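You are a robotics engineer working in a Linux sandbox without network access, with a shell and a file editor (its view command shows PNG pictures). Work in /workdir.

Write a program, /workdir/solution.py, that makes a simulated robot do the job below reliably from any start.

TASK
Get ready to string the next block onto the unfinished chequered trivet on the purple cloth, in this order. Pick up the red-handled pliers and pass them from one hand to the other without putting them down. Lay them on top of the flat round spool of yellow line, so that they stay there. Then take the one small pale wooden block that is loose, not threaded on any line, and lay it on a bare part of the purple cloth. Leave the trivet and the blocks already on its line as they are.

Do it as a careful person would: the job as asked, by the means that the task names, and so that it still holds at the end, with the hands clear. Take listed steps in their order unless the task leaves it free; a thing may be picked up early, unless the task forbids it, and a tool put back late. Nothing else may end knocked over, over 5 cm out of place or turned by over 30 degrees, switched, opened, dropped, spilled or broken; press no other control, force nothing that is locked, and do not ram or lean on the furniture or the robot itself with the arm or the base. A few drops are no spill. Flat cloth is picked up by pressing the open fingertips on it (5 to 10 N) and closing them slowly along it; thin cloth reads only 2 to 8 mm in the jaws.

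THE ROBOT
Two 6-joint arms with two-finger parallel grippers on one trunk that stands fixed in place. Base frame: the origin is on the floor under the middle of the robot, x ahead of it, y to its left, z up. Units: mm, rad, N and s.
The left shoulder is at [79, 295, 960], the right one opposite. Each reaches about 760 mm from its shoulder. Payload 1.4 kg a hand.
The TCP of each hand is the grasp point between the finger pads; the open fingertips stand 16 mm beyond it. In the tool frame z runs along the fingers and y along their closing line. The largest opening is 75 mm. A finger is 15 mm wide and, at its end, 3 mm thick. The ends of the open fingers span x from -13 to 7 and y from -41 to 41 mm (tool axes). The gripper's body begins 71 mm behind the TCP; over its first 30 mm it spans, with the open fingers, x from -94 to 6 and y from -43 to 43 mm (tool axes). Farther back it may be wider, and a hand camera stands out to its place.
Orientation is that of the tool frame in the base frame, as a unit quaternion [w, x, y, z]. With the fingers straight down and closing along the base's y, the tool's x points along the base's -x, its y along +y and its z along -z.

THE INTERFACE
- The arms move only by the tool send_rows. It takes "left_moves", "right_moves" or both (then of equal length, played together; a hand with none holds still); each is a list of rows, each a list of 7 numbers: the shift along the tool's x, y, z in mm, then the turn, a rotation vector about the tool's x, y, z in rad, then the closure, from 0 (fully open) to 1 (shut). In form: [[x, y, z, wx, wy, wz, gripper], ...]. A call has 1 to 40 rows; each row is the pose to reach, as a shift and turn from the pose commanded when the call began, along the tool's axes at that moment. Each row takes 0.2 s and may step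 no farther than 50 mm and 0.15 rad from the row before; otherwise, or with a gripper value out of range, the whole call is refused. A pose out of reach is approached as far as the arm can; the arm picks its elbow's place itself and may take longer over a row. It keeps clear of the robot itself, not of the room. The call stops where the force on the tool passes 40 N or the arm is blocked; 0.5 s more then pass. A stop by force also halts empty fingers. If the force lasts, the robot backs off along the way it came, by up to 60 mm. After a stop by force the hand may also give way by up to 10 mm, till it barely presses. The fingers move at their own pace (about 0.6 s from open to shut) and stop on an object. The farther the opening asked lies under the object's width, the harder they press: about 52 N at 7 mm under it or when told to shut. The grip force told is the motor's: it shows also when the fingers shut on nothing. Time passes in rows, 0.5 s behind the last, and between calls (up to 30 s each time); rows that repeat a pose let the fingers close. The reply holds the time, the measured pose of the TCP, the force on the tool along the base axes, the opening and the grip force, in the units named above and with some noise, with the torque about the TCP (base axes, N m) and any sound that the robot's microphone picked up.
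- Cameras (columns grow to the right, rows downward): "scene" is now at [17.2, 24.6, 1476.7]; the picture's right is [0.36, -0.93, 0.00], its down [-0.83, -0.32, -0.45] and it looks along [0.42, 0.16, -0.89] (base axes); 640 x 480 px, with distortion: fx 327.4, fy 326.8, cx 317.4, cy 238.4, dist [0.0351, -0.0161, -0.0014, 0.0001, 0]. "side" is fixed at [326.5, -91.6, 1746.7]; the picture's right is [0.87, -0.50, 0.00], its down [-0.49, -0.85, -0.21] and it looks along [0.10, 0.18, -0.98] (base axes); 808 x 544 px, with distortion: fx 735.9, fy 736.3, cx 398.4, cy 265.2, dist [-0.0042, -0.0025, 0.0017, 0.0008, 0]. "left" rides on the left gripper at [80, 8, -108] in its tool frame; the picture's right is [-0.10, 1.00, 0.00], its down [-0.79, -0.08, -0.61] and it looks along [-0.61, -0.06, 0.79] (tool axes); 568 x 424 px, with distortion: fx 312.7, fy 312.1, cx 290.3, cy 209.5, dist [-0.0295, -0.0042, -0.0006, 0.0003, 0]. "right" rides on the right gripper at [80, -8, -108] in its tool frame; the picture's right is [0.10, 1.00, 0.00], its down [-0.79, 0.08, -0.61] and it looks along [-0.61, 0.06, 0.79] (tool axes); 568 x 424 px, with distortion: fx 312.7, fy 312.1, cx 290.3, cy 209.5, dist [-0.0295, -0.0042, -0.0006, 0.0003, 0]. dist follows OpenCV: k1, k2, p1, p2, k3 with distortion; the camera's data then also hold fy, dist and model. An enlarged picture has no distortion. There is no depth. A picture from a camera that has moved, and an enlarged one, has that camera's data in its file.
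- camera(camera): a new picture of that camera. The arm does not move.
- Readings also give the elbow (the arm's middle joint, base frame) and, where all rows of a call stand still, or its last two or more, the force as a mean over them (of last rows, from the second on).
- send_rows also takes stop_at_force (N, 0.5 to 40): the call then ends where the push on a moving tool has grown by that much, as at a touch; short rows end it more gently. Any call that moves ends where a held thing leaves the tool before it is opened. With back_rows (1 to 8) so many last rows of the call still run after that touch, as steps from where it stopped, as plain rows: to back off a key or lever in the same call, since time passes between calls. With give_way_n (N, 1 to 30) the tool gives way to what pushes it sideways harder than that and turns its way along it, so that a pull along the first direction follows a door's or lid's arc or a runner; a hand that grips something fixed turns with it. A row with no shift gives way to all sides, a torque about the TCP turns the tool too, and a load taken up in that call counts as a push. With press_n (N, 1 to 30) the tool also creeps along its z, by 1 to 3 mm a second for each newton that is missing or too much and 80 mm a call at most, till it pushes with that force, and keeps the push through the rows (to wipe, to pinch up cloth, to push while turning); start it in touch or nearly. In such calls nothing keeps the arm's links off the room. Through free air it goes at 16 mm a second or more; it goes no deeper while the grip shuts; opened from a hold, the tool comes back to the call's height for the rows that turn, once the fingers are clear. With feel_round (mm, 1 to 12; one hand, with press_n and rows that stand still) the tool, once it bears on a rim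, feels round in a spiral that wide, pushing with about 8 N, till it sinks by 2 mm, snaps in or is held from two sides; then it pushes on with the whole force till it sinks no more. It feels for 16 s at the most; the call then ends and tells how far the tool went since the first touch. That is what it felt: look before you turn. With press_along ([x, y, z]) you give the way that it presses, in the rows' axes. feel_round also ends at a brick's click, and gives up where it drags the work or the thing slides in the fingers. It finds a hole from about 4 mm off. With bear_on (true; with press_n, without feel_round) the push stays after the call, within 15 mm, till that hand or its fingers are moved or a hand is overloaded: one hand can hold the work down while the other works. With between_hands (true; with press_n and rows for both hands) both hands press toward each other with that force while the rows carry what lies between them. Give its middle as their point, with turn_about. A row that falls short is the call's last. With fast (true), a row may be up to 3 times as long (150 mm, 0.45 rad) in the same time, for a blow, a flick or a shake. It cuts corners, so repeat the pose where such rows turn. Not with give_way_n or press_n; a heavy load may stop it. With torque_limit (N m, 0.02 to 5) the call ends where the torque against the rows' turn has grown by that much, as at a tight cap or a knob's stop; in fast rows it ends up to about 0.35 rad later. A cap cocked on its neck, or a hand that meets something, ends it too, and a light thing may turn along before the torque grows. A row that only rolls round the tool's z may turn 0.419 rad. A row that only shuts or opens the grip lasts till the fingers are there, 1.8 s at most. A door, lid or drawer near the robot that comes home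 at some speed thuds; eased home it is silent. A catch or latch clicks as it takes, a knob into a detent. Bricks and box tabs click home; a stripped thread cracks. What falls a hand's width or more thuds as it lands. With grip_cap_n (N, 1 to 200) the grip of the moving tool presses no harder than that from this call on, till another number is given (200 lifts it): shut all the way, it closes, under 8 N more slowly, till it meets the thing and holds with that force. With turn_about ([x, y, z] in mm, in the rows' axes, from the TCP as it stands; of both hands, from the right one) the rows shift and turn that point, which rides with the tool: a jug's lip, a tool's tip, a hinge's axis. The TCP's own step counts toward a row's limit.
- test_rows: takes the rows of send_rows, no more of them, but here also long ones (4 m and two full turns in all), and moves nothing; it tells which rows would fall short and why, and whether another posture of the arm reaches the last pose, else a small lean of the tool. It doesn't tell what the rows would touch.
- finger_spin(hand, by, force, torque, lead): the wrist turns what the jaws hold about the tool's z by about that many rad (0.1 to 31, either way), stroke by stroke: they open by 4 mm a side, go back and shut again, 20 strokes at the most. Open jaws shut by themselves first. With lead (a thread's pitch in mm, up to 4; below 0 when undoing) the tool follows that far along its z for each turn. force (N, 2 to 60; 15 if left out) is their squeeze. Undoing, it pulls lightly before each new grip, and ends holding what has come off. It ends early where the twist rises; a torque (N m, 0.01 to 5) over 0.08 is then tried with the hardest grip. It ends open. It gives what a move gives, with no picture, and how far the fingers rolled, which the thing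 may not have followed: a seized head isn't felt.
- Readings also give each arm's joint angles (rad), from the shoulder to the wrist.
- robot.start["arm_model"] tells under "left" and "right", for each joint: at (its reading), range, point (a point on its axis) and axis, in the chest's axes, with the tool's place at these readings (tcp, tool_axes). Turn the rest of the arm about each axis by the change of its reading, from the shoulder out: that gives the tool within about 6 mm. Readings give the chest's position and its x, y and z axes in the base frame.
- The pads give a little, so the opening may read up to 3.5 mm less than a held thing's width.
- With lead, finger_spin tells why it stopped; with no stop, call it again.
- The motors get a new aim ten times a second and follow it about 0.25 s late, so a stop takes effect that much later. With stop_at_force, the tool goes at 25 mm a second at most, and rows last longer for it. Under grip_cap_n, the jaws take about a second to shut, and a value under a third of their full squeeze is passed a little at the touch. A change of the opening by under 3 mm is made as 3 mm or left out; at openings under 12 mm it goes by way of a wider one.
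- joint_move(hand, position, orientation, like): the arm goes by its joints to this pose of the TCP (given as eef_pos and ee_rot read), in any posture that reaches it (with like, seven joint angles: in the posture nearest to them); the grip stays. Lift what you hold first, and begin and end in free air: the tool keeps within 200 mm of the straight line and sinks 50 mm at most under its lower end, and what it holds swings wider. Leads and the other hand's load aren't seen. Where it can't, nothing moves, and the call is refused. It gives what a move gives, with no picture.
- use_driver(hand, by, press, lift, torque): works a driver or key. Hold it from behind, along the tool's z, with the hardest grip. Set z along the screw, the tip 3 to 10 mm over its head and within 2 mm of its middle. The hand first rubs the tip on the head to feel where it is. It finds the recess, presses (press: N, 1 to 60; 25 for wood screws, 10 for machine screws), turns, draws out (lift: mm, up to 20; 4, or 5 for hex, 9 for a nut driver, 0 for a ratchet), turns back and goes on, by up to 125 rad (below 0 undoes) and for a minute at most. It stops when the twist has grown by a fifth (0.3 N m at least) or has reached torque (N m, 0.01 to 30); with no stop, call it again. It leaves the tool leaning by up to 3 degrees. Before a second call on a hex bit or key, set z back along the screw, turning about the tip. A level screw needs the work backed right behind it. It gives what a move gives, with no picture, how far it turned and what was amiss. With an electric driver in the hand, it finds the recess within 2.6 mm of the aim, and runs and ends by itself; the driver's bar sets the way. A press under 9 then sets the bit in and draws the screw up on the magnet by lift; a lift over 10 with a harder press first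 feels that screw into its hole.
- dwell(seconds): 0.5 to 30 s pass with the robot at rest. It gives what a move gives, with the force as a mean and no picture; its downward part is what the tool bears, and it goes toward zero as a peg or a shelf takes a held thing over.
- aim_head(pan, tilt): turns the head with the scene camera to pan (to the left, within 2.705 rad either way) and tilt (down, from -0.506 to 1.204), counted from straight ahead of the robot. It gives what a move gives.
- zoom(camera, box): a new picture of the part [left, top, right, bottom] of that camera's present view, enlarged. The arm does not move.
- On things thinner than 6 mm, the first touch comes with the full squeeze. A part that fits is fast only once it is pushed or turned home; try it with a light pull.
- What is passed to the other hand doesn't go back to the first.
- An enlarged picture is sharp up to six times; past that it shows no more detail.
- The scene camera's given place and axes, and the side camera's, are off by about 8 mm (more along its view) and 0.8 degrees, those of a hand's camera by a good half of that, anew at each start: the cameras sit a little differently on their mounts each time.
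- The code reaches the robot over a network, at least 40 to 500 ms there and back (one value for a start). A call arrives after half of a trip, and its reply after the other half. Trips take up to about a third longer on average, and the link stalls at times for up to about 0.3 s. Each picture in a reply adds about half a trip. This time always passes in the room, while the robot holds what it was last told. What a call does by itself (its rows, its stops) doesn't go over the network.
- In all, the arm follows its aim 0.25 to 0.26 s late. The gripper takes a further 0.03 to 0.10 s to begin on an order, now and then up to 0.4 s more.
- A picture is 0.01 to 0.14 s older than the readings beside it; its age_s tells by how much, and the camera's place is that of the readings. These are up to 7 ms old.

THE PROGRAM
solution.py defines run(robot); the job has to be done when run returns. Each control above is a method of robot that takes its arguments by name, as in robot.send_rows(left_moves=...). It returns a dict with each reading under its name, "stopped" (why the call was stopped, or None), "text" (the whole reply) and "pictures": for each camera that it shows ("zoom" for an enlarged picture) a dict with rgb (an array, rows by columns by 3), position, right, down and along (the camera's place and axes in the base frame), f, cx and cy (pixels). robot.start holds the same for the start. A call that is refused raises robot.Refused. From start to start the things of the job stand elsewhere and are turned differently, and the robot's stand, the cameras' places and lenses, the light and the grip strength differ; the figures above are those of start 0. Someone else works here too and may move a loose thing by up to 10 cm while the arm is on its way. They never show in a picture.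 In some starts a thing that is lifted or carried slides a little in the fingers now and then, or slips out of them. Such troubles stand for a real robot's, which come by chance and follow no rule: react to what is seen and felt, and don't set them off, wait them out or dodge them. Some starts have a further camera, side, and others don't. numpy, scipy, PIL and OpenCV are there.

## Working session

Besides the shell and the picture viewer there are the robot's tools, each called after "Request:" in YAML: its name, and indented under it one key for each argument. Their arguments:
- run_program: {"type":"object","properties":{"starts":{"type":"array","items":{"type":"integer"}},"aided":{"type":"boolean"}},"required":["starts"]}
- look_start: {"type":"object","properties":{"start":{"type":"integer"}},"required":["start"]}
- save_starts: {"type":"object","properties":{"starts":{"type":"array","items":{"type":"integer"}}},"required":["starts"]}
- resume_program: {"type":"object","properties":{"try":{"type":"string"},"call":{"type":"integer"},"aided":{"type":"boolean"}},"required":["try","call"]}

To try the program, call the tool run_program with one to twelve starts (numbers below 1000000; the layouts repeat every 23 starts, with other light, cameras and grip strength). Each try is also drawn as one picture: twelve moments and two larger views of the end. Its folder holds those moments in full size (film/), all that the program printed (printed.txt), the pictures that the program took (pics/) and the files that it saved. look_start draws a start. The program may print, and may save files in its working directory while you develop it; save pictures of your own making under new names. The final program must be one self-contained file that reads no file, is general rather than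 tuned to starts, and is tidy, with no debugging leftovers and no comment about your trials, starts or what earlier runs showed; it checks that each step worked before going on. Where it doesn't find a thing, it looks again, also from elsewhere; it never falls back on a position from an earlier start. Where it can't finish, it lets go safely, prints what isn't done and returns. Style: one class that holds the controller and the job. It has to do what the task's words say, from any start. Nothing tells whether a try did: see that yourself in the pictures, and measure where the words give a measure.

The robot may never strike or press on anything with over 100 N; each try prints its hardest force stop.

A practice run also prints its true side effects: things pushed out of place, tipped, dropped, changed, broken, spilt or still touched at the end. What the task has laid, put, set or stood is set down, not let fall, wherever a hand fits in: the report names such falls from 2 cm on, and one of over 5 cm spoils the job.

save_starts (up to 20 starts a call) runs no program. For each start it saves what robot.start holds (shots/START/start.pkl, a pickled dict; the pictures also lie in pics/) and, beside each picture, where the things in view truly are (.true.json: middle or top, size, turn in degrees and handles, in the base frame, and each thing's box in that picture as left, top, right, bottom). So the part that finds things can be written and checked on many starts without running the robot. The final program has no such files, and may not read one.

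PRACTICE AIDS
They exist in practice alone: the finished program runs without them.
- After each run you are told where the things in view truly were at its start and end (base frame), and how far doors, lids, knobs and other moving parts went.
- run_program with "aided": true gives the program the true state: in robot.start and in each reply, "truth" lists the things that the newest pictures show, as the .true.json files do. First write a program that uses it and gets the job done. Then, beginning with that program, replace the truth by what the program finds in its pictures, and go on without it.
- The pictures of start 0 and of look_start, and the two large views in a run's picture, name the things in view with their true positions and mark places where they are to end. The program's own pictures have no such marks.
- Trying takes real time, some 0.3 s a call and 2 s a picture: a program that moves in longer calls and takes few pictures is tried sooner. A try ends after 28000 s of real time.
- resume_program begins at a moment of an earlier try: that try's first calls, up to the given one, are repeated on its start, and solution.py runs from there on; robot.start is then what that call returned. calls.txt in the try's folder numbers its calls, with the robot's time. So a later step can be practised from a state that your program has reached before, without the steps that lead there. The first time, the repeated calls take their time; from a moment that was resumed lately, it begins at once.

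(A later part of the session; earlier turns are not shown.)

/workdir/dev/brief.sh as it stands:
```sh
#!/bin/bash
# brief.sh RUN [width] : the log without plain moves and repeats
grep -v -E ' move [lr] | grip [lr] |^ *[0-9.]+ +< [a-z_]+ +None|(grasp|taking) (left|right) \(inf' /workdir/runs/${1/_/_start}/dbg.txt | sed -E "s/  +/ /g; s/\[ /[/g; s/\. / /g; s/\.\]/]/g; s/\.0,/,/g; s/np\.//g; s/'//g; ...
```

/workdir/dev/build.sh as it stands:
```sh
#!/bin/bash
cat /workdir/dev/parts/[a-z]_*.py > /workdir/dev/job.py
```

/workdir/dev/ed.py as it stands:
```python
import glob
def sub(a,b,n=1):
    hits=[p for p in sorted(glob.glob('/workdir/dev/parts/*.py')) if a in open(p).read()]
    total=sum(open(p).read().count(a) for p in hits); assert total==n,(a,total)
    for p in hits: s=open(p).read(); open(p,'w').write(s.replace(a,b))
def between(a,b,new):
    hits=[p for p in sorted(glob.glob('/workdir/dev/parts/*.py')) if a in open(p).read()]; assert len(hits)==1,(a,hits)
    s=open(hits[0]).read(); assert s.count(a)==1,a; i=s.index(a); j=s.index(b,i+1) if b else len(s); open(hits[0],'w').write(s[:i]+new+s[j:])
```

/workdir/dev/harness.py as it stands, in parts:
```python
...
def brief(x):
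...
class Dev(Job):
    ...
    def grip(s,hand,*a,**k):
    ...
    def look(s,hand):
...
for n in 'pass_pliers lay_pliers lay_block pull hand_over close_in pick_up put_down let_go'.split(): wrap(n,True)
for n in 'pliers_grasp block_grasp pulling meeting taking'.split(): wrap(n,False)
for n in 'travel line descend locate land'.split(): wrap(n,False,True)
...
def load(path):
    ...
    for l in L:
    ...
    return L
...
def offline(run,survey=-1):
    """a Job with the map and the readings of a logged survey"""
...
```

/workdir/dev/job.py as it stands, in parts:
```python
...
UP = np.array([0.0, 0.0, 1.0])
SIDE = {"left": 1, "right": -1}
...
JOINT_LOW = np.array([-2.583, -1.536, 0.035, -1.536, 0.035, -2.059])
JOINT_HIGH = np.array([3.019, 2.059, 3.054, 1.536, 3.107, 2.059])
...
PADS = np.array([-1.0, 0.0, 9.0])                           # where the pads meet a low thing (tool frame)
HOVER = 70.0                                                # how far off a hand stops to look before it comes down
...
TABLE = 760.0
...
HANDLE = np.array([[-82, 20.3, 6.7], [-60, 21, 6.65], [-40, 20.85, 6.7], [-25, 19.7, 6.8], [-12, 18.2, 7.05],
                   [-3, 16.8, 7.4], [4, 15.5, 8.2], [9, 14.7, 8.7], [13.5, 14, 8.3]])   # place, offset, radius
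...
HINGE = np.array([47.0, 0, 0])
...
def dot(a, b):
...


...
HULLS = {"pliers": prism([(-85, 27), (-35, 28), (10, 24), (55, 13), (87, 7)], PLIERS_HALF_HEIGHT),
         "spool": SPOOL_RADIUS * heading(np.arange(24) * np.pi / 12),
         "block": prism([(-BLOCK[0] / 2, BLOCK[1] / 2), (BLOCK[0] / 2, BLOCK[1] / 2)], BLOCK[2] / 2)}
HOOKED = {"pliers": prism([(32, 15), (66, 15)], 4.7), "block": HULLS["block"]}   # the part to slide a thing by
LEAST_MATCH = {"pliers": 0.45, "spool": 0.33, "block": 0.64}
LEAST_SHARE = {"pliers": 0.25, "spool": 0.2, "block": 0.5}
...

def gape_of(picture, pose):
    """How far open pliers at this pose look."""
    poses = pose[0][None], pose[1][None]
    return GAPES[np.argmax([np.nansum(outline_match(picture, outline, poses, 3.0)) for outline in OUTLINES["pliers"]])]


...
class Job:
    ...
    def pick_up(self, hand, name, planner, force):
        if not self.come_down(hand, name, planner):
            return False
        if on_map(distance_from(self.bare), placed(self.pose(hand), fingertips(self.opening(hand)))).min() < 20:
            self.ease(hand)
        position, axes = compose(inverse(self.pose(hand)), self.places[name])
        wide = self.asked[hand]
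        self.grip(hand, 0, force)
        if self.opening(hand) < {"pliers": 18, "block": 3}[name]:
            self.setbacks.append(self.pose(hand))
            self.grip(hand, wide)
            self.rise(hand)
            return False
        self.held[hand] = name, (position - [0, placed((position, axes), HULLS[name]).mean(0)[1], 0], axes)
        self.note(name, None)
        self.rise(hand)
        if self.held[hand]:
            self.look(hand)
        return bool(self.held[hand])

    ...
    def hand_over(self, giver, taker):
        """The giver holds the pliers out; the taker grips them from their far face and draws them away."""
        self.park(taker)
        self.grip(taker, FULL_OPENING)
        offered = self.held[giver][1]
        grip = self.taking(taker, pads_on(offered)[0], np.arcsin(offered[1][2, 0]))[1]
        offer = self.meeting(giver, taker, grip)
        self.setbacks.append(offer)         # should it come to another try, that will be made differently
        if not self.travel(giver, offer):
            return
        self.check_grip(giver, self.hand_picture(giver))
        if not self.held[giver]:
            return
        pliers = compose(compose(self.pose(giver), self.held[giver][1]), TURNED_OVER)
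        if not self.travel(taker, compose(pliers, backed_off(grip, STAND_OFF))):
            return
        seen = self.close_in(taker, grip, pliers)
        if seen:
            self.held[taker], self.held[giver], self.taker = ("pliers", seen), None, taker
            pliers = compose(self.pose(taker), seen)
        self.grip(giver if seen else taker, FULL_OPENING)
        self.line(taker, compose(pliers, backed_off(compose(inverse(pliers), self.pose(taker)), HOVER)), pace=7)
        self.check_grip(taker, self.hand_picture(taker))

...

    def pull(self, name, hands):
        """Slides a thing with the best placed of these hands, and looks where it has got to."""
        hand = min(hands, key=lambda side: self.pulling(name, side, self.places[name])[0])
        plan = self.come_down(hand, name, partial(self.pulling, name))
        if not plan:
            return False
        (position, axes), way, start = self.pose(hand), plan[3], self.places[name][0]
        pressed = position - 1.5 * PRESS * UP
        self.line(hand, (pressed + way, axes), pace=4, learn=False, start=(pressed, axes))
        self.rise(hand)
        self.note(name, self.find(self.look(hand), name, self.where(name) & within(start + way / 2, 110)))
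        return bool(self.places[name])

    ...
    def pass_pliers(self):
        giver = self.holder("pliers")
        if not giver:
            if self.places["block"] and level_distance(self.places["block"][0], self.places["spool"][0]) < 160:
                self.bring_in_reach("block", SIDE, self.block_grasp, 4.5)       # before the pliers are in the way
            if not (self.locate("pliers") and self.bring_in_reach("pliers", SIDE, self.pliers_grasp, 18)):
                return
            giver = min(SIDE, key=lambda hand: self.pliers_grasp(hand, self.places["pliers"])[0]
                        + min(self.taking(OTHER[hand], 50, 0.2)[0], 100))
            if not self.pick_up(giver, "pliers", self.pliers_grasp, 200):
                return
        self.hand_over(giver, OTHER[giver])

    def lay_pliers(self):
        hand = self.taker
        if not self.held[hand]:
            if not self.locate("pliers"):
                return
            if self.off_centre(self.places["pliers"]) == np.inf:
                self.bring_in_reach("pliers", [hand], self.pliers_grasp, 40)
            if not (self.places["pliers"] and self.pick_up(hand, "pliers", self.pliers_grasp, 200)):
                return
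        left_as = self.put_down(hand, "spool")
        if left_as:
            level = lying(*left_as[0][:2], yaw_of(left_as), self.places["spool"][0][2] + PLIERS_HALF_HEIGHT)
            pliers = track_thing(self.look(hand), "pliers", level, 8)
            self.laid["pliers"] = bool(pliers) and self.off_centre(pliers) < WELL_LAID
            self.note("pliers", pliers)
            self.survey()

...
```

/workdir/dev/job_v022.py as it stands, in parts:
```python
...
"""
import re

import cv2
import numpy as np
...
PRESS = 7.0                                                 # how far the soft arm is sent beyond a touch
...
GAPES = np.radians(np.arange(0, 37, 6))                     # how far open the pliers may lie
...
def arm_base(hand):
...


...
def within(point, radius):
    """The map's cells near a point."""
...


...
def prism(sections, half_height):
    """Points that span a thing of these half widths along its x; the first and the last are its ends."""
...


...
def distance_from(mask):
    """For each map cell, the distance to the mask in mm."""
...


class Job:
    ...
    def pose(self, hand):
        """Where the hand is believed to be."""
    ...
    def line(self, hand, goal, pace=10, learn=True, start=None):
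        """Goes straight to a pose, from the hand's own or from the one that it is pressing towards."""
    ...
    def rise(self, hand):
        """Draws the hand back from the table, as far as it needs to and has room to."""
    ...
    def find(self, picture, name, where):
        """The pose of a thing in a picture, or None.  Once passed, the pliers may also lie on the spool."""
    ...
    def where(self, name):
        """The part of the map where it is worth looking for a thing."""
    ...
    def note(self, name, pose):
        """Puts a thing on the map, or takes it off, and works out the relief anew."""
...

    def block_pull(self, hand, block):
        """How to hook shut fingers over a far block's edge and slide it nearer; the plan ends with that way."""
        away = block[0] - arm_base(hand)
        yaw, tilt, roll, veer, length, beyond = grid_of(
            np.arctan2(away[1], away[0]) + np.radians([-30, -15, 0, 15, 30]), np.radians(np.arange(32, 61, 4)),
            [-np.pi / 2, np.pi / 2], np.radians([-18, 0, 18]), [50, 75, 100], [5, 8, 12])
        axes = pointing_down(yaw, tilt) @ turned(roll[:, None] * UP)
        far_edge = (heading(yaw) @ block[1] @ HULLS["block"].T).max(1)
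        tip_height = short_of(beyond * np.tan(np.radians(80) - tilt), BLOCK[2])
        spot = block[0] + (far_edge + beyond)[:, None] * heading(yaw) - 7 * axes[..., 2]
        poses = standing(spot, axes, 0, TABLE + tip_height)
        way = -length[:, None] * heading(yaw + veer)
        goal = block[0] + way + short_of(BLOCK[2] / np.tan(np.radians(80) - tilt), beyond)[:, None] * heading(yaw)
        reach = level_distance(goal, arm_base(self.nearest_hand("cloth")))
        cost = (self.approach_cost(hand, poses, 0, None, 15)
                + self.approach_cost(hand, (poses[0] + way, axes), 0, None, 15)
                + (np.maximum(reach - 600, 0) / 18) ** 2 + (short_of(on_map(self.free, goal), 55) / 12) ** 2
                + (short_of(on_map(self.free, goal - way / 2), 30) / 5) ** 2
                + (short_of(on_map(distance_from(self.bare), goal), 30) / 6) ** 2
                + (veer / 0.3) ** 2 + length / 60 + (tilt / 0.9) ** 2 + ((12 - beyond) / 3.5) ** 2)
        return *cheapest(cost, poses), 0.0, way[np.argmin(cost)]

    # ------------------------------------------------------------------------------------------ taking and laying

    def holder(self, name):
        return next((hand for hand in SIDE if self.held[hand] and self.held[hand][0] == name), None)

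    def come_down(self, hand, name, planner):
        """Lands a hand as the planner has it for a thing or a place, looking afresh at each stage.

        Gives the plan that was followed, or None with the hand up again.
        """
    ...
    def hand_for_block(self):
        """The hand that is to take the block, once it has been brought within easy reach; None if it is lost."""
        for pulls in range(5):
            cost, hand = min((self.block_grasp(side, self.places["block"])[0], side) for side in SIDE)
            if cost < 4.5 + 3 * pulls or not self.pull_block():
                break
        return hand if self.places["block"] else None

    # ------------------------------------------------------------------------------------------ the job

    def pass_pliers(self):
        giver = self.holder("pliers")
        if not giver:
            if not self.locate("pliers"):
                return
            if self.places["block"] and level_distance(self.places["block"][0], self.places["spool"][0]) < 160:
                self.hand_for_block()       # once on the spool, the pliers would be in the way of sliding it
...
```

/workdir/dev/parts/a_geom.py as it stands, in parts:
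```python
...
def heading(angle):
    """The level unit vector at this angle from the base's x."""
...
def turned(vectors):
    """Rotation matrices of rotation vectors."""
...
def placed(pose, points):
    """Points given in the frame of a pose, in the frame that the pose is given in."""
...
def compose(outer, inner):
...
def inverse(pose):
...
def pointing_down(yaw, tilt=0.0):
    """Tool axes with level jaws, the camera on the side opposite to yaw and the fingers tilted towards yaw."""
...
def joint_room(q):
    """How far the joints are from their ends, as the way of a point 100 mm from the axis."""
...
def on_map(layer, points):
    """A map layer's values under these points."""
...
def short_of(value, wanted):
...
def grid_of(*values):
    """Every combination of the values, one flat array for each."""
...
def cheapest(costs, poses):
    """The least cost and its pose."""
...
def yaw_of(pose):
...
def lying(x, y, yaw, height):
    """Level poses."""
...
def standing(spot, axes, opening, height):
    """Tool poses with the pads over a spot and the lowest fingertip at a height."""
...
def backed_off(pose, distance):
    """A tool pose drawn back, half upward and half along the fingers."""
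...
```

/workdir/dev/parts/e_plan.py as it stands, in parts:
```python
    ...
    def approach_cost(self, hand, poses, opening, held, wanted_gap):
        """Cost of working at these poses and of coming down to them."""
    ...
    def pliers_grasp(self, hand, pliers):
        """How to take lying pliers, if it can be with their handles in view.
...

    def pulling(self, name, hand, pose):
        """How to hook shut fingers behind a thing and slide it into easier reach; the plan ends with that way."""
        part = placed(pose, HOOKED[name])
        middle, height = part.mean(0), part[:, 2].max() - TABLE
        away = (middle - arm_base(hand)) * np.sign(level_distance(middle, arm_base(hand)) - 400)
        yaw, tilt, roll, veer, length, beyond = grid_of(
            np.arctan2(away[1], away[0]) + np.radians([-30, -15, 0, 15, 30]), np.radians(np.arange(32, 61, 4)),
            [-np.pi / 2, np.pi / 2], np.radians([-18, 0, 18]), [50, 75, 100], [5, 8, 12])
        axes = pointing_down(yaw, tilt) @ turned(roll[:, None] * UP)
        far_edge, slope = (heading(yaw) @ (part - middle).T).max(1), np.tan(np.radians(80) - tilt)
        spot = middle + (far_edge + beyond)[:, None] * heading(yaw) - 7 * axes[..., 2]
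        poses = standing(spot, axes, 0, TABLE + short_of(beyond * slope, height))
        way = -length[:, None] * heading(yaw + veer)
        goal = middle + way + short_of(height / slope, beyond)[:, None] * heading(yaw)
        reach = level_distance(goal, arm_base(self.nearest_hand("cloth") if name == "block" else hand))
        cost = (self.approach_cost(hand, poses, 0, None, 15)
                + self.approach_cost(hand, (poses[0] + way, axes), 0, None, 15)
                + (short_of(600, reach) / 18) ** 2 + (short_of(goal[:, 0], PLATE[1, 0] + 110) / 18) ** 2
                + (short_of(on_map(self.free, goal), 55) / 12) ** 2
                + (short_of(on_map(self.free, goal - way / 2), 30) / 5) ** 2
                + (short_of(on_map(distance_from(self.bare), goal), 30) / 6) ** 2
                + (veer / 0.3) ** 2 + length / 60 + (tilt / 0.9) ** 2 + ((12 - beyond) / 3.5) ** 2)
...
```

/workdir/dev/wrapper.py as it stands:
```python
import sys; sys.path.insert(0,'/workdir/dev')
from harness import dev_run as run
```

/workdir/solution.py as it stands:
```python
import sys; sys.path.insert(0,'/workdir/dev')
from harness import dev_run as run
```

```bash
cd /workdir && cat > dev/t34.py <<'E'
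import sys; sys.path.insert(0,'/workdir/dev')
from harness import *
def pliers_pull(self, hand, pliers):
    side, along, flip, skew, tilt, veer = grid_of([-1, 1], [1, 2, 4], [0, np.pi], np.radians(np.arange(-60, 61, 20)), np.radians(np.arange(-30, 46, 15)), np.radians([-30, 0, 30]))
    swing = side * self.gape / 2
    knot = HANDLE[along] * np.stack([1 + 0 * side, side, 0 * side], 1) - HINGE
    spot = placed(pliers, HINGE + dot(turned(-swing[:, None] * UP), knot[:, None]))
    poses = standing(spot, pointing_down(yaw_of(pliers) - swing + flip + skew, tilt), 36, TABLE)
    way = 80 * heading(veer)
    goal = placed(pliers, HULLS['pliers']) + way[:, None]
    cost = (self.approach_cost(hand, poses, 36, None, 20) + self.approach_cost(hand, (poses[0] + way, poses[1]), 36, None, 20)
            + (short_of(on_map(self.free, goal).min(1), 30) / 8) ** 2 + (skew / 0.5) ** 2 + (tilt / 0.6) ** 2 + (veer / 0.5) ** 2)
    i=np.argmin(cost)
    return *cheapest(cost, poses), 36.0, way[i], (side[i],along[i],flip[i],np.degrees(skew[i]).round(),np.degrees(tilt[i]).round(),np.degrees(veer[i]).round())
j=offline('022_120',0); A=np.load('dev/mc.npy')
for x,y,yaw,g,c,h in A[A[:,4]>18]:
    j.gape=g; r=pliers_pull(j,'left',lying(x,y,np.radians(yaw),768.)); print('%.0f %.0f %.0f g%.1f hook %.0f pinch %.0f'%(x,y,yaw,g,h,r[0]),np.array(r[4]).round(1))
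for y in (230,310,390,470):
  for x in (150,175,200):
    row=[]
    for yaw in range(-180,180,45):
        p=lying(x,y,np.radians(yaw),768.); c=[]
        for g in (0,.6):
            j.gape=g; c.append(pliers_pull(j,'left',p)[0] if j.pliers_grasp('left',p)[0]>18 else 0)
        row.append('%3.0f/%3.0f'%tuple(c))
    print(x,y,' | '.join(row))
E
time python dev/t34.py
```

```text
165 403 -65 g0.3 hook 13 pinch 15 [  1.    1.    3.1  20.  -15.    0. ]
220 416 -125 g0.6 hook 8 pinch 0 [1.  1.  3.1 0.  0.  0. ]
153 501 -114 g0.6 hook 79 pinch 22 [ -1.    1.    3.1   0.  -15.  -30. ]
248 388 -166 g0.6 hook 7 pinch 1 [-1.   1.   3.1 20.   0.   0. ]
238 352 130 g0.6 hook 3 pinch 1 [ -1.   2.   0. -20.   0.   0.]
254 391 -174 g0.6 hook 4 pinch 1 [-1.   1.   3.1  0.   0.   0. ]
234 333 140 g0.6 hook 25 pinch 1 [-1.   1.   3.1  0.   0.   0. ]
212 372 143 g0.3 hook inf pinch 3 [ -1.    1.    3.1   0.  -15.    0. ]
235 338 155 g0.3 hook 35 pinch 2 [-1.   1.   3.1  0.   0.   0. ]
215 424 178 g0.6 hook inf pinch 5 [ -1.    1.    3.1   0.  -15.    0. ]
248 361 163 g0.3 hook 44 pinch 1 [-1.   1.   3.1  0.   0.   0. ]
236 384 140 g0.6 hook 4 pinch 1 [-1.   1.   3.1  0.   0.   0. ]
150 480 -58 g0.3 hook 27 pinch 33 [  1.    1.    3.1   0.  -15.  -30. ]
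231 373 140 g0.6 hook 89 pinch 1 [-1.   1.   3.1  0.   0.   0. ]
202 425 151 g0.6 hook 121 pinch 6 [-1.   4.   3.1  0.   0.   0. ]
223 389 117 g0.6 hook 26 pinch 1 [ -1.   1.   0. -20.   0.   0.]
211 402 157 g0.6 hook inf pinch 5 [ -1.    1.    3.1   0.  -15.    0. ]
224 365 164 g0.6 hook 74 pinch 4 [ -1.    1.    3.1   0.  -15.    0. ]
260 380 -176 g0.6 hook 3 pinch 1 [-1.   1.   3.1  0.   0.   0. ]
184 356 -74 g0.6 hook 3 pinch 6 [  1.    1.    3.1 -20.  -30.    0. ]
182 279 -89 g0.6 hook 5 pinch 2 [  1.    1.    3.1   0.  -15.    0. ]
172 321 -80 g0.3 hook 7 pinch 14 [  1.    2.    3.1 -60.  -30.    0. ]
166 271 -66 g0.6 hook 6 pinch 29 [  1.    4.    3.1 -60.  -30.    0. ]
183 342 -91 g0.6 hook 6 pinch 1 [  1.    1.    3.1   0.  -15.    0. ]
184 283 -74 g0.6 hook 3 pinch 10 [  1.    1.    3.1 -20.  -30.    0. ]
169 323 -58 g0.6 hook 3 pinch 28 [  1.   4.   0.  40. -30.   0.]
234 333 140 g0.6 hook 7 pinch 1 [-1.   1.   3.1  0.   0.   0. ]
193 362 162 g0.6 hook inf pinch 17 [ -1.    1.    3.1   0.  -15.    0. ]
193 394 -169 g0.3 hook inf pinch 18 [  1.    1.    3.1   0.  -15.    0. ]
221 390 -162 g0.6 hook 55 pinch 5 [ -1.    1.    3.1   0.  -15.    0. ]
248 361 163 g0.3 hook 55 pinch 1 [-1.   1.   3.1  0.   0.   0. ]
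236 384 140 g0.6 hook 7 pinch 1 [-1.   1.   3.1  0.   0.   0. ]
158 399 -65 g0.6 hook 21 pinch 17 [  1.    1.    3.1  20.  -15.    0. ]
147 440 -56 g0.3 hook 32 pinch 28 [  1.    1.    3.1   0.  -15.    0. ]
141 391 -42 g0.6 hook 34 pinch 54 [  1.    1.    3.1 -20.  -30.    0. ]
171 386 -66 g0.3 hook 6 pinch 13 [  1.    1.    3.1   0.  -30.    0. ]
158 462 -67 g0.6 hook 17 pinch 21 [  1.    1.    3.1   0.  -15.  -30. ]
151 454 -58 g0.3 hook 27 pinch 25 [  1.    1.    3.1   0.  -15.    0. ]
159 403 -50 g0.6 hook 7 pinch 29 [  1.    1.    3.1  20.  -15.    0. ]
150 230   0/ 61 |  60/ 60 | inf/ 24 | inf/ 68 |   0/  0 | inf/ 68 | inf/ 33 |  51/ 51
175 230   0/ 53 |   0/ 37 |  14/  9 |   0/  0 |   0/  0 |   0/  0 |  20/ 16 |   0/ 26
200 230   0/ 28 |   0/ 18 |   6/  0 |   0/  0 |   0/  0 |   0/  0 |   7/  3 |   0/ 10
150 310   0/ 61 |  54/ 54 | inf/ 18 | inf/ 62 |   0/  0 | inf/ 68 | inf/ 26 |  41/ 40
175 310   0/ 43 |   0/ 28 |  11/  6 |   0/  0 |   0/  0 |   0/  0 |  15/ 11 |   0/ 19
200 310   0/ 20 |   0/ 12 |   5/  0 |   0/  0 |   0/  0 |   0/  0 |   6/  1 |   0/  6
150 390   0/ 57 |   0/ 44 |   0/ 11 |  45/ 43 |   0/  0 |   0/  0 |   0/  0 |  32/ 31
175 390   0/ 34 |   0/ 20 |   0/  1 |   0/  0 |   0/  0 |   0/  0 |   0/  0 |   0/ 13
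200 390   0/ 14 |   0/  7 |   0/  0 |   0/  0 |   0/  0 |   0/  0 |   0/  0 |   0/  4
150 470   0/ 43 |   0/ 31 |   0/ 14 |   0/ 32 |   0/  0 |   0/  0 |   0/  0 |   0/  0
175 470   0/ 23 |   0/ 14 |   0/  6 |   0/  0 |   0/  0 |   0/  0 |   0/  0 |   0/  0
200 470   0/  8 |   0/  3 |   0/  2 |   0/  0 |   0/  0 |   0/  0 |   0/  0 |   0/  0
real	0m38.709s
user	0m38.712s
sys	0m0.139s
```

```bash
cd /workdir && python - <<'E'
import sys; sys.path.insert(0,'/workdir/dev')
from ed import *
old=open('/workdir/dev/job_v022.py').read()
bp=old[old.index('    def block_pull('):old.index('\n    # ------------------------------------------------------------------------------------------ taking and laying')]
bp=bp.replace('(np.maximum(reach - 600, 0) / 18)','(short_of(600, reach) / 18)')
between('    def pulling(',None,bp+'''
    def pliers_pull(self, hand, pliers):
        """How to pinch one handle of awkwardly lying pliers and slide them out; the plan ends with that way."""
        side, knot, flip, skew, tilt, veer = grid_of([-1, 1], [1, 2, 4], [0, np.pi], np.radians(np.arange(-60, 61, 20)),
                                                     np.radians(np.arange(-30, 46, 15)), np.radians([-35, 0, 35]))
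        swing, opening = -side * self.gape / 2, 38.0
        handle = HANDLE[knot] * np.stack([side ** 2, side, 0 * side], 1) - HINGE
        spot = placed(pliers, HINGE + dot(turned(swing[:, None] * UP), handle[:, None]))
        poses = standing(spot, pointing_down(yaw_of(pliers) + swing + flip + skew, tilt), opening, TABLE)
        inward = arm_base(hand) + [300, 0, 0] - pliers[0]
        way = 80 * heading(np.arctan2(inward[1], inward[0]) + veer)
        goal = placed((spot + way, turned(skew[:, None] * UP)), placed(pliers, HULLS["pliers"]) - spot[:, None])
        cost = (self.approach_cost(hand, poses, opening, None, 20)
                + self.approach_cost(hand, (poses[0] + way, poses[1]), opening, None, 20)
                + (short_of(on_map(self.free, goal).min(1), 20) / 6) ** 2
                + (short_of(on_map(distance_from(self.bare), goal).min(1), 35) / 8) ** 2
                + (skew / 0.4) ** 2 + (tilt / 0.6) ** 2 + (veer / 0.6) ** 2)
        return *cheapest(cost, poses), opening, way[np.argmin(cost)]
''')
sub('''import re
from functools import partial
''','''import re
''')
sub('''HOOKED = {"pliers": prism([(32, 15), (66, 15)], 4.7), "block": HULLS["block"]}   # the part to slide a thing by
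''','')
between('''    def pull(self''','''    # ------------------------------------------------------------------------------------------ the job''','''    def pull(self, name, hands, planner):
        """Slides a thing with the best placed of these hands, and looks where it has got to."""
        hand = min(hands, key=lambda side: planner(side, self.places[name])[0])
        plan = self.come_down(hand, name, planner)
        if not plan:
            return False
        (position, axes), (opening, way), start = self.pose(hand), plan[2:], self.places[name][0]
        pressed = position - 1.5 * PRESS * UP
        self.grip(hand, 0, 25)
        self.line(hand, (pressed + way, axes), pace=4, learn=False, start=(pressed, axes))
        self.grip(hand, opening)
        self.rise(hand)
        self.note(name, self.find(self.look(hand), name, self.where(name) & within(start + way / 2, 110)))
        return bool(self.places[name])

    def bring_in_reach(self, name, hands, bearable):
        """Slides a thing that lies too far or too near till one of these hands can grasp it.  False if it is lost."""
        grasp, pull = (self.block_grasp, self.block_pull) if name == "block" else (self.pliers_grasp, self.pliers_pull)
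        for pulls in range(4):
            cost = min(grasp(hand, self.places[name])[0] for hand in hands)
            if cost < bearable + 3 * pulls or not self.pull(name, hands, pull):
                break
        return bool(self.places[name])

''')
sub('SIDE, self.block_grasp, 4.5)','SIDE, 4.5)',2)
sub('SIDE, self.pliers_grasp, 18)','SIDE, 18)')
sub('[hand], self.pliers_grasp, 40)','[hand], 40)')
s=open('/workdir/dev/harness.py').read()
s=s.replace("block_grasp pulling meeting","block_grasp block_pull pliers_pull meeting")
open('/workdir/dev/harness.py','w').write(s)
s=open('/workdir/dev/brief.sh').read().replace("(grasp|taking) (left|right) \\(inf","(grasp|taking|pull) (left|right) \\(inf")
open('/workdir/dev/brief.sh','w').write(s)
E
dev/build.sh; awk 'length>120{print FILENAME": "FNR}' dev/parts/*.py; python - <<'E'
import sys; sys.path.insert(0,'/workdir/dev')
from harness import *
j=offline('022_120',0); j.gape=GAPES[-1]; print(brief(j.pliers_pull('left',lying(168,358,np.radians(-82),768.))))
A=np.load('/workdir/dev/mc.npy'); o=[]
for x,y,yaw,g,c,h in A[A[:,4]>18]:
    j.gape=g; o.append(j.pliers_pull('left',lying(x,y,np.radians(yaw),768.))[0])
print(np.round(o))
E
```

```text
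(6.9, [214.4 416.8 777.9] z(-100,30) x[-0.15 -0.85  0.5 ], 38.0, [76. 25.  0.])
[10.  1.  6.  1.  2.  2.  2.  2.  2.  3.  3.  1. 18.  2.  3.  1.  3.  3.  2.  6.  1. 13. 19.  1.  7. 13.  2.  5.  4.  1.  3.  1. 13. 11. 41.  9.  7. 12. 14.]
```

```bash
cd /workdir && awk '$1>=73 && $1<=204' runs/022_start119/dbg.txt | cut -c1-200; python - <<'E'
import sys; sys.path.insert(0,'/workdir/dev')
from harness import *
L=load('/workdir/runs/022_start119')
for i in range(13,22):
    l=L[i]; print(i,l['cam'],{h:(np.degrees(l['joints'][h]).round(),joint_room(l['joints'][h]).round()) for h in SIDE})
print(np.degrees(JOINT_LOW),np.degrees(JOINT_HIGH))
E
python dev/show.py 022_119 12 13 14 17 19 20 21
```

```text
  73.3    move l [280. 375. 837.] err [-1.2  0.4  0.3] [0.4 0.4 0.1] trim [ 1. -0. -0.] op 22.9 
  73.3    held #12 l [-53.6   1.1  -4.9] x [ 0.94 -0.19  0.27] z [ 0.27  0.01 -0.96] 0.90/0.17 0.90/0.17 0.87/0.17 0.90/0.19 0.91/0.19 -0.05/0.13 0.89/0.17 0.90/0.17 -0.19/0.07 0.85/0.14 0.86/0.13 -0.
  73.3   < pick_up  True
  73.3   > hand_over left right
  78.1    grip r (75.0) 75.0 0.1
  78.1    = taking right (8.7, [-25.1   0.    4.7] z(0,14) x[-0.97  0.   -0.24])
  78.1    = meeting left [533.5  89.1 879.1] z(-77,90) x[ 0.95  0.23 -0.2 ]
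  97.1    move l [534.  89. 881.] err [0.7 0.2 1.8] [ 0.  -1.3 -0.2] trim [ 1. -1. -1.] op 22.9 
  97.1    held #13 l [-53.6   1.1  -4.9] x [ 0.94 -0.19  0.27] z [ 0.27  0.01 -0.96] 0.12/0.20 0.21/0.21 0.13/0.21 0.34/0.20 0.34/0.20 -0.06/0.13 0.26/0.20 0.16/0.20 0.00/0.07 0.20/0.20 0.01/0.12 -0.0
 112.5    move r [445.  -9. 909.] err [1.4 0.6 1.2] [-0.  -0.4 -0.2] trim [-1. -0. -0.] op 75.0 
 112.5    > close_in right [-25.1   0.    4.7] z(0,14) x[-0.97  0.   -0.24] [481.9  82.1 891.6] z(-93,92) x[ 0.93 -0.06 -0.36]
 112.5     = line right False
 112.5    < close_in  None 0.95/1.00
 114.1    grip r (75.0) 75.0 0.0
 118.2    move r [434. -78. 913.] err [ 0.   0.4 -2.4] [-0.  -0.  -0.2] trim [-1. -1.  1.] op 75.0 
 118.2   < hand_over  None
 118.2  < pass_pliers  None
 118.2  > pass_pliers
 118.2   > hand_over left right
 130.1    move r [ 289. -360.  962.] err [-0.8 -0.4  2. ] [ 0.2 -0.2  0.2] trim [-0. -0. -0.] op 75.0 
 131.0    grip r (75.0) 75.0 0.1
 131.0    = taking right (8.7, [-25.1   0.    4.7] z(0,14) x[-0.97  0.   -0.24])
 131.0    = meeting left [581.9  81.8 881.8] z(-77,92) x[ 0.97  0.22 -0.02]
 138.9    move l [584.  82. 886.] err [1.8 0.7 4.3] [ 0.  -1.3  0.1] trim [-0. -1. -3.] op 22.9 
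 138.9    held #16 l [-53.6   1.1  -4.9] x [ 0.94 -0.19  0.27] z [ 0.27  0.01 -0.96] 0.12/0.20 0.35/0.21 0.13/0.21 0.36/0.17 0.39/0.17 -0.06/0.13 0.26/0.26 0.17/0.20 0.03/0.07 0.19/0.22 0.01/0.12 0.04
 154.6    move r [490. -17. 896.] err [-0.4 -0.2 -1.4] [-0.2  0.4  0.1] trim [ 0. -0.  1.] op 75.0 
 154.6    > close_in right [-25.1   0.    4.7] z(0,14) x[-0.97  0.   -0.24] [530.4  75.2 887.1] z(-93,92) x[ 0.98 -0.05 -0.18]
 161.6     move r [504.  -8. 895.] err [ 1.3 -0.1  0.3] [-0.   0.1 -0.2] trim [-1. -0.  0.] op 75.0 
 167.1     move r [495.  18. 894.] err [-2.1 -1.2 -0.7] [ 0.  -0.   0.1] trim [0. 0. 1.] op 75.0 
 173.6     move r [494.  46. 897.] err [-1.   0.2 -1.2] [-0.1 -0.1  0.1] trim [1. 0. 1.] op 75.0 
 179.2     grip r (0) 52.9 51.2
 179.2    < close_in  [-23.9   1.   11.1] z(-178,14) x[-0.97  0.    0.25] 0.88/0.92 0.88/0.92 0.88/0.92 0.88/0.92 0.88/0.92 0.88/0.92 0.88/0.92 0.88/0.92 0.88/0.92 0.76/0.97 0.88/0.92 0.12/0.84
 180.5    grip l (75.0) 74.8 0.1
 180.5    = line right False
 180.5    held #21 r [-23.9  -0.2  10.7] x [-0.97  0.    0.24] z [-0.24 -0.01 -0.97] 0.87/0.78 0.87/0.78 0.87/0.78 0.87/0.78 0.87/0.78 0.69/0.61 0.87/0.78 0.87/0.78 0.87/0.78 0.86/0.78 0.86/0.78 0.86/
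 180.5   < hand_over  None
 180.5  < pass_pliers  None
 180.5  > lay_pliers
 180.5   > put_down right spool
 203.2    move l [130. 529. 956.] err [ 0.4 -0.7 -3.6] [-0.1  0.9  0. ] trim [-0. -1. -2.] op 74.8 
 203.2    = laying right (8.5, [493.9 -77.2 799.4] z(78,14) x[-0.17 -0.96 -0.24], 61.9)
13 left {'left': (array([ 10.,  50., 122., -79.,  27., -82.]), np.float64(16.0)), 'right': (array([-15.,  -3., 111.,  66.,  90.,  -1.]), np.float64(38.0))}
14 right {'left': (array([ 10.,  50., 122., -79.,  27., -82.]), np.float64(16.0)), 'right': (array([ 17.,  43., 121., -62.,  34.,  99.]), np.float64(33.0))}
15 right {'left': (array([ 10.,  50., 122., -79.,  27., -82.]), np.float64(16.0)), 'right': (array([  8.,  39., 128., -60.,  25.,  94.]), np.float64(40.0))}
16 left {'left': (array([  9.,  58., 107., -78.,  27., -86.]), np.float64(17.0)), 'right': (array([-15.,  -3., 111.,  66.,  90.,  -1.]), np.float64(38.0))}
17 right {'left': (array([  9.,  58., 107., -78.,  27., -86.]), np.float64(17.0)), 'right': (array([ 15.,  51., 109., -61.,  32.,  92.]), np.float64(46.0))}
18 right {'left': (array([  9.,  58., 107., -78.,  27., -86.]), np.float64(17.0)), 'right': (array([ 15.,  69.,  87., -86.,  20., 104.]), np.float64(4.0))}
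19 right {'left': (array([  9.,  58., 107., -78.,  27., -86.]), np.float64(17.0)), 'right': (array([ 18.,  70.,  86., -85.,  23., 104.]), np.float64(5.0))}
20 right {'left': (array([  9.,  58., 107., -78.,  27., -86.]), np.float64(17.0)), 'right': (array([ 21.,  71.,  83., -83.,  26., 103.]), np.float64(9.0))}
21 right {'left': (array([  9.,  58., 107., -80.,  27., -86.]), np.float64(14.0)), 'right': (array([ 21.,  71.,  83., -82.,  26., 103.]), np.float64(10.0))}
[-147.99  -88.01    2.01  -88.01    2.01 -117.97] [172.98 117.97 174.98  88.01 178.02 117.97]
```

View /workdir/dev/m1.png

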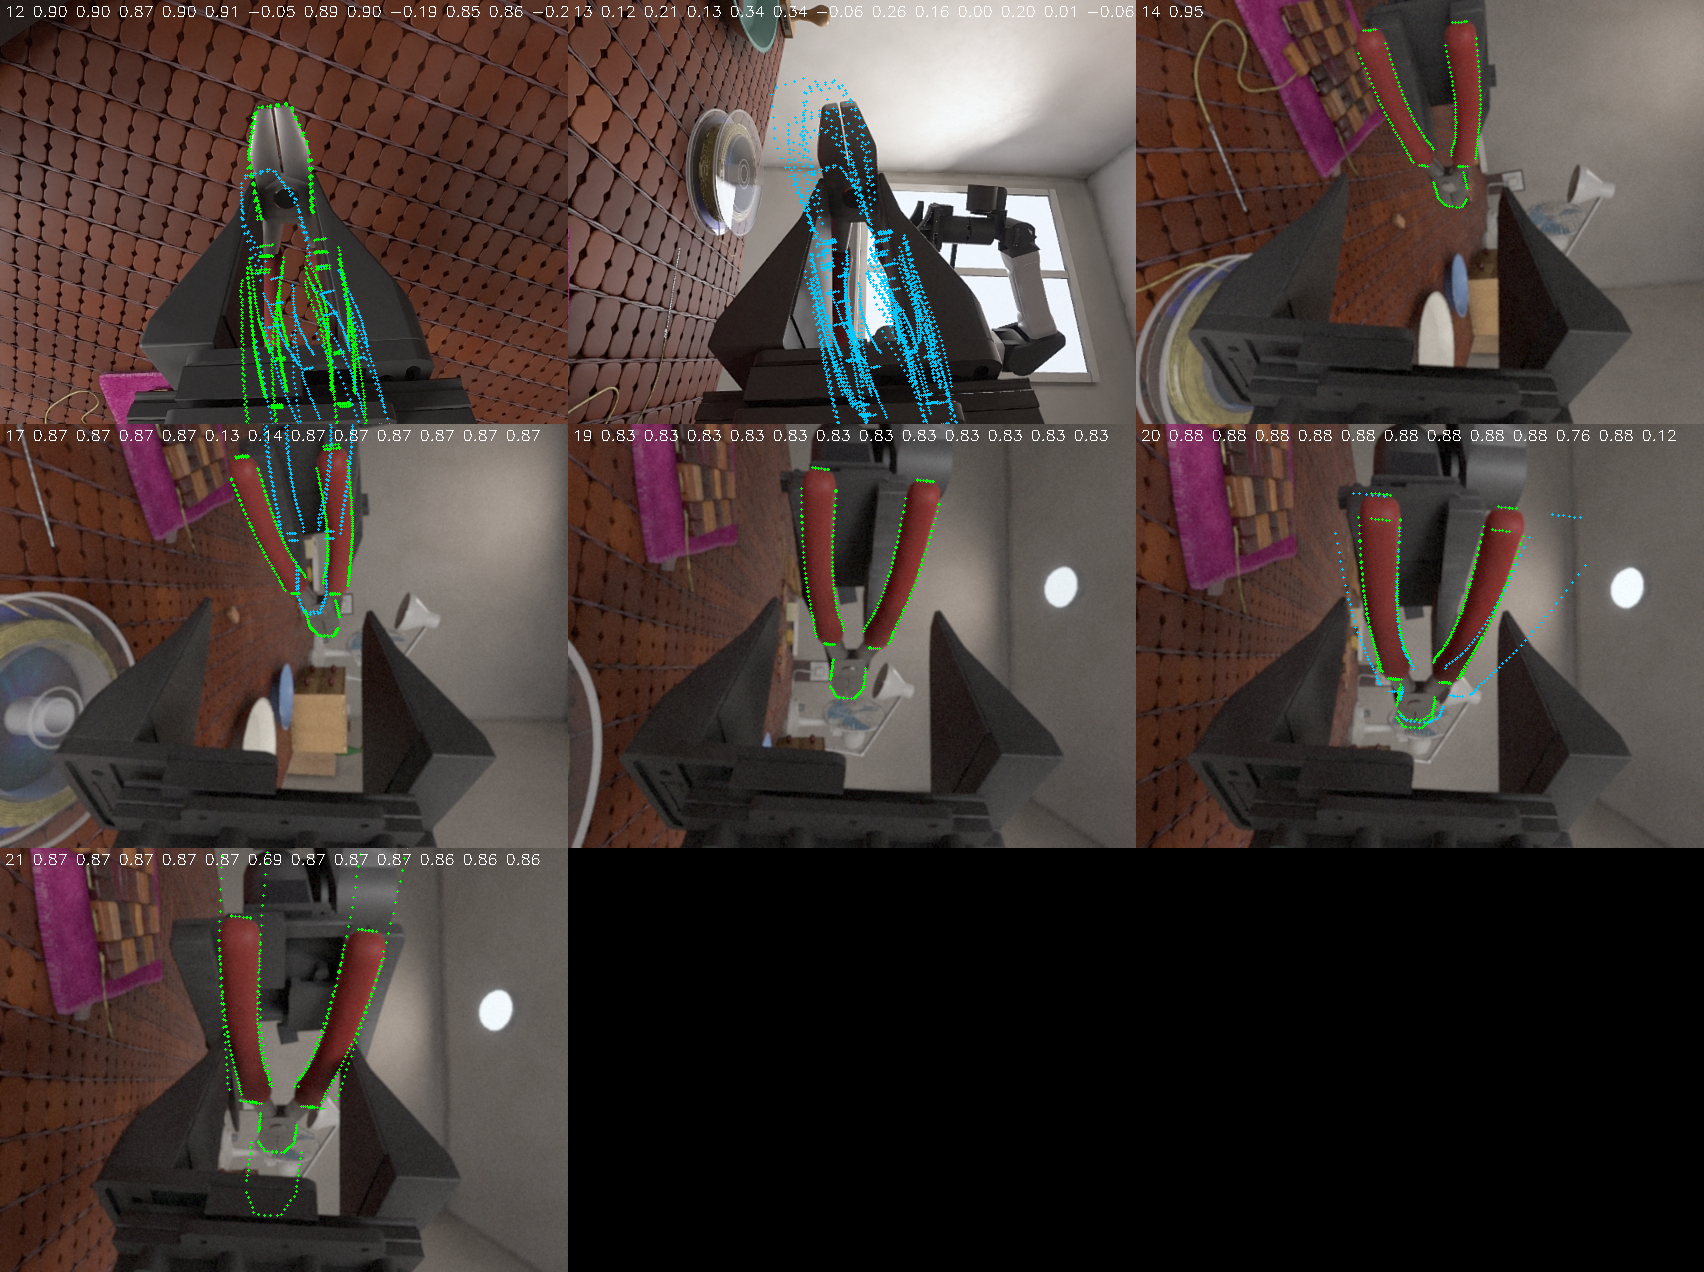

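```bash
cd /workdir && python - <<'E'
import sys; sys.path.insert(0,'/workdir/dev')
from ed import *
sub('''        position, axes = compose(inverse(self.pose(hand)), self.places[name])
        wide = self.asked[hand]
''','''        pose, wide = compose(inverse(self.pose(hand)), self.places[name]), self.asked[hand]
''')
sub('''        self.held[hand] = name, (position - [0, placed((position, axes), HULLS[name]).mean(0)[1], 0], axes)
''','''        self.held[hand] = name, squared_up(pose)
''')
sub('''def gape_of(picture''','''def squared_up(pose):
    """The pose in the tool frame that the closing jaws bring a thing to: square to them and midway between them."""
    across = pose[1][:, np.abs(pose[1][1]).argmax()]
    turn = turned(np.cross(across, [0, np.sign(across[1]), 0]))
    return (PADS + turn @ (pose[0] - PADS)) * [1, 0, 1], turn @ pose[1]


def gape_of(picture''')
sub('''        self.line(taker, compose(pliers, backed_off(compose(inverse(pliers), self.pose(taker)), HOVER)), pace=7)
''','''        if not self.line(taker, compose(pliers, backed_off(compose(inverse(pliers), self.pose(taker)), HOVER)), pace=7):
            self.line(giver, compose(self.pose(giver), (np.array([0, 0, -40.0]), np.eye(3))), pace=7)
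''')
sub('''        """How to pinch one handle of awkwardly lying pliers and slide them out; the plan ends with that way."""''','''        """How to pinch one handle of awkwardly lying pliers and slide them out; the plan ends with that way."""''')
E
dev/build.sh; awk 'length>120{print FILENAME": "FNR}' dev/parts/*.py; python - <<'E'
import sys; sys.path.insert(0,'/workdir/dev')
from harness import *
L=load('/workdir/runs/022_start119'); p=L[12]['held']['left'][1]; print(p, squared_up(p))
E
cp dev/wrapper.py solution.py
```

```text
(array([-53.63,   1.13,  -4.86]), array([[ 0.94, -0.18,  0.27],
       [-0.19, -0.98,  0.01],
       [ 0.27, -0.06, -0.96]])) (array([-52.89,  -0.  ,  -4.61]), array([[ 0.96, -0.  ,  0.27],
       [-0.  , -1.  ,  0.  ],
       [ 0.27, -0.  , -0.96]]))
```

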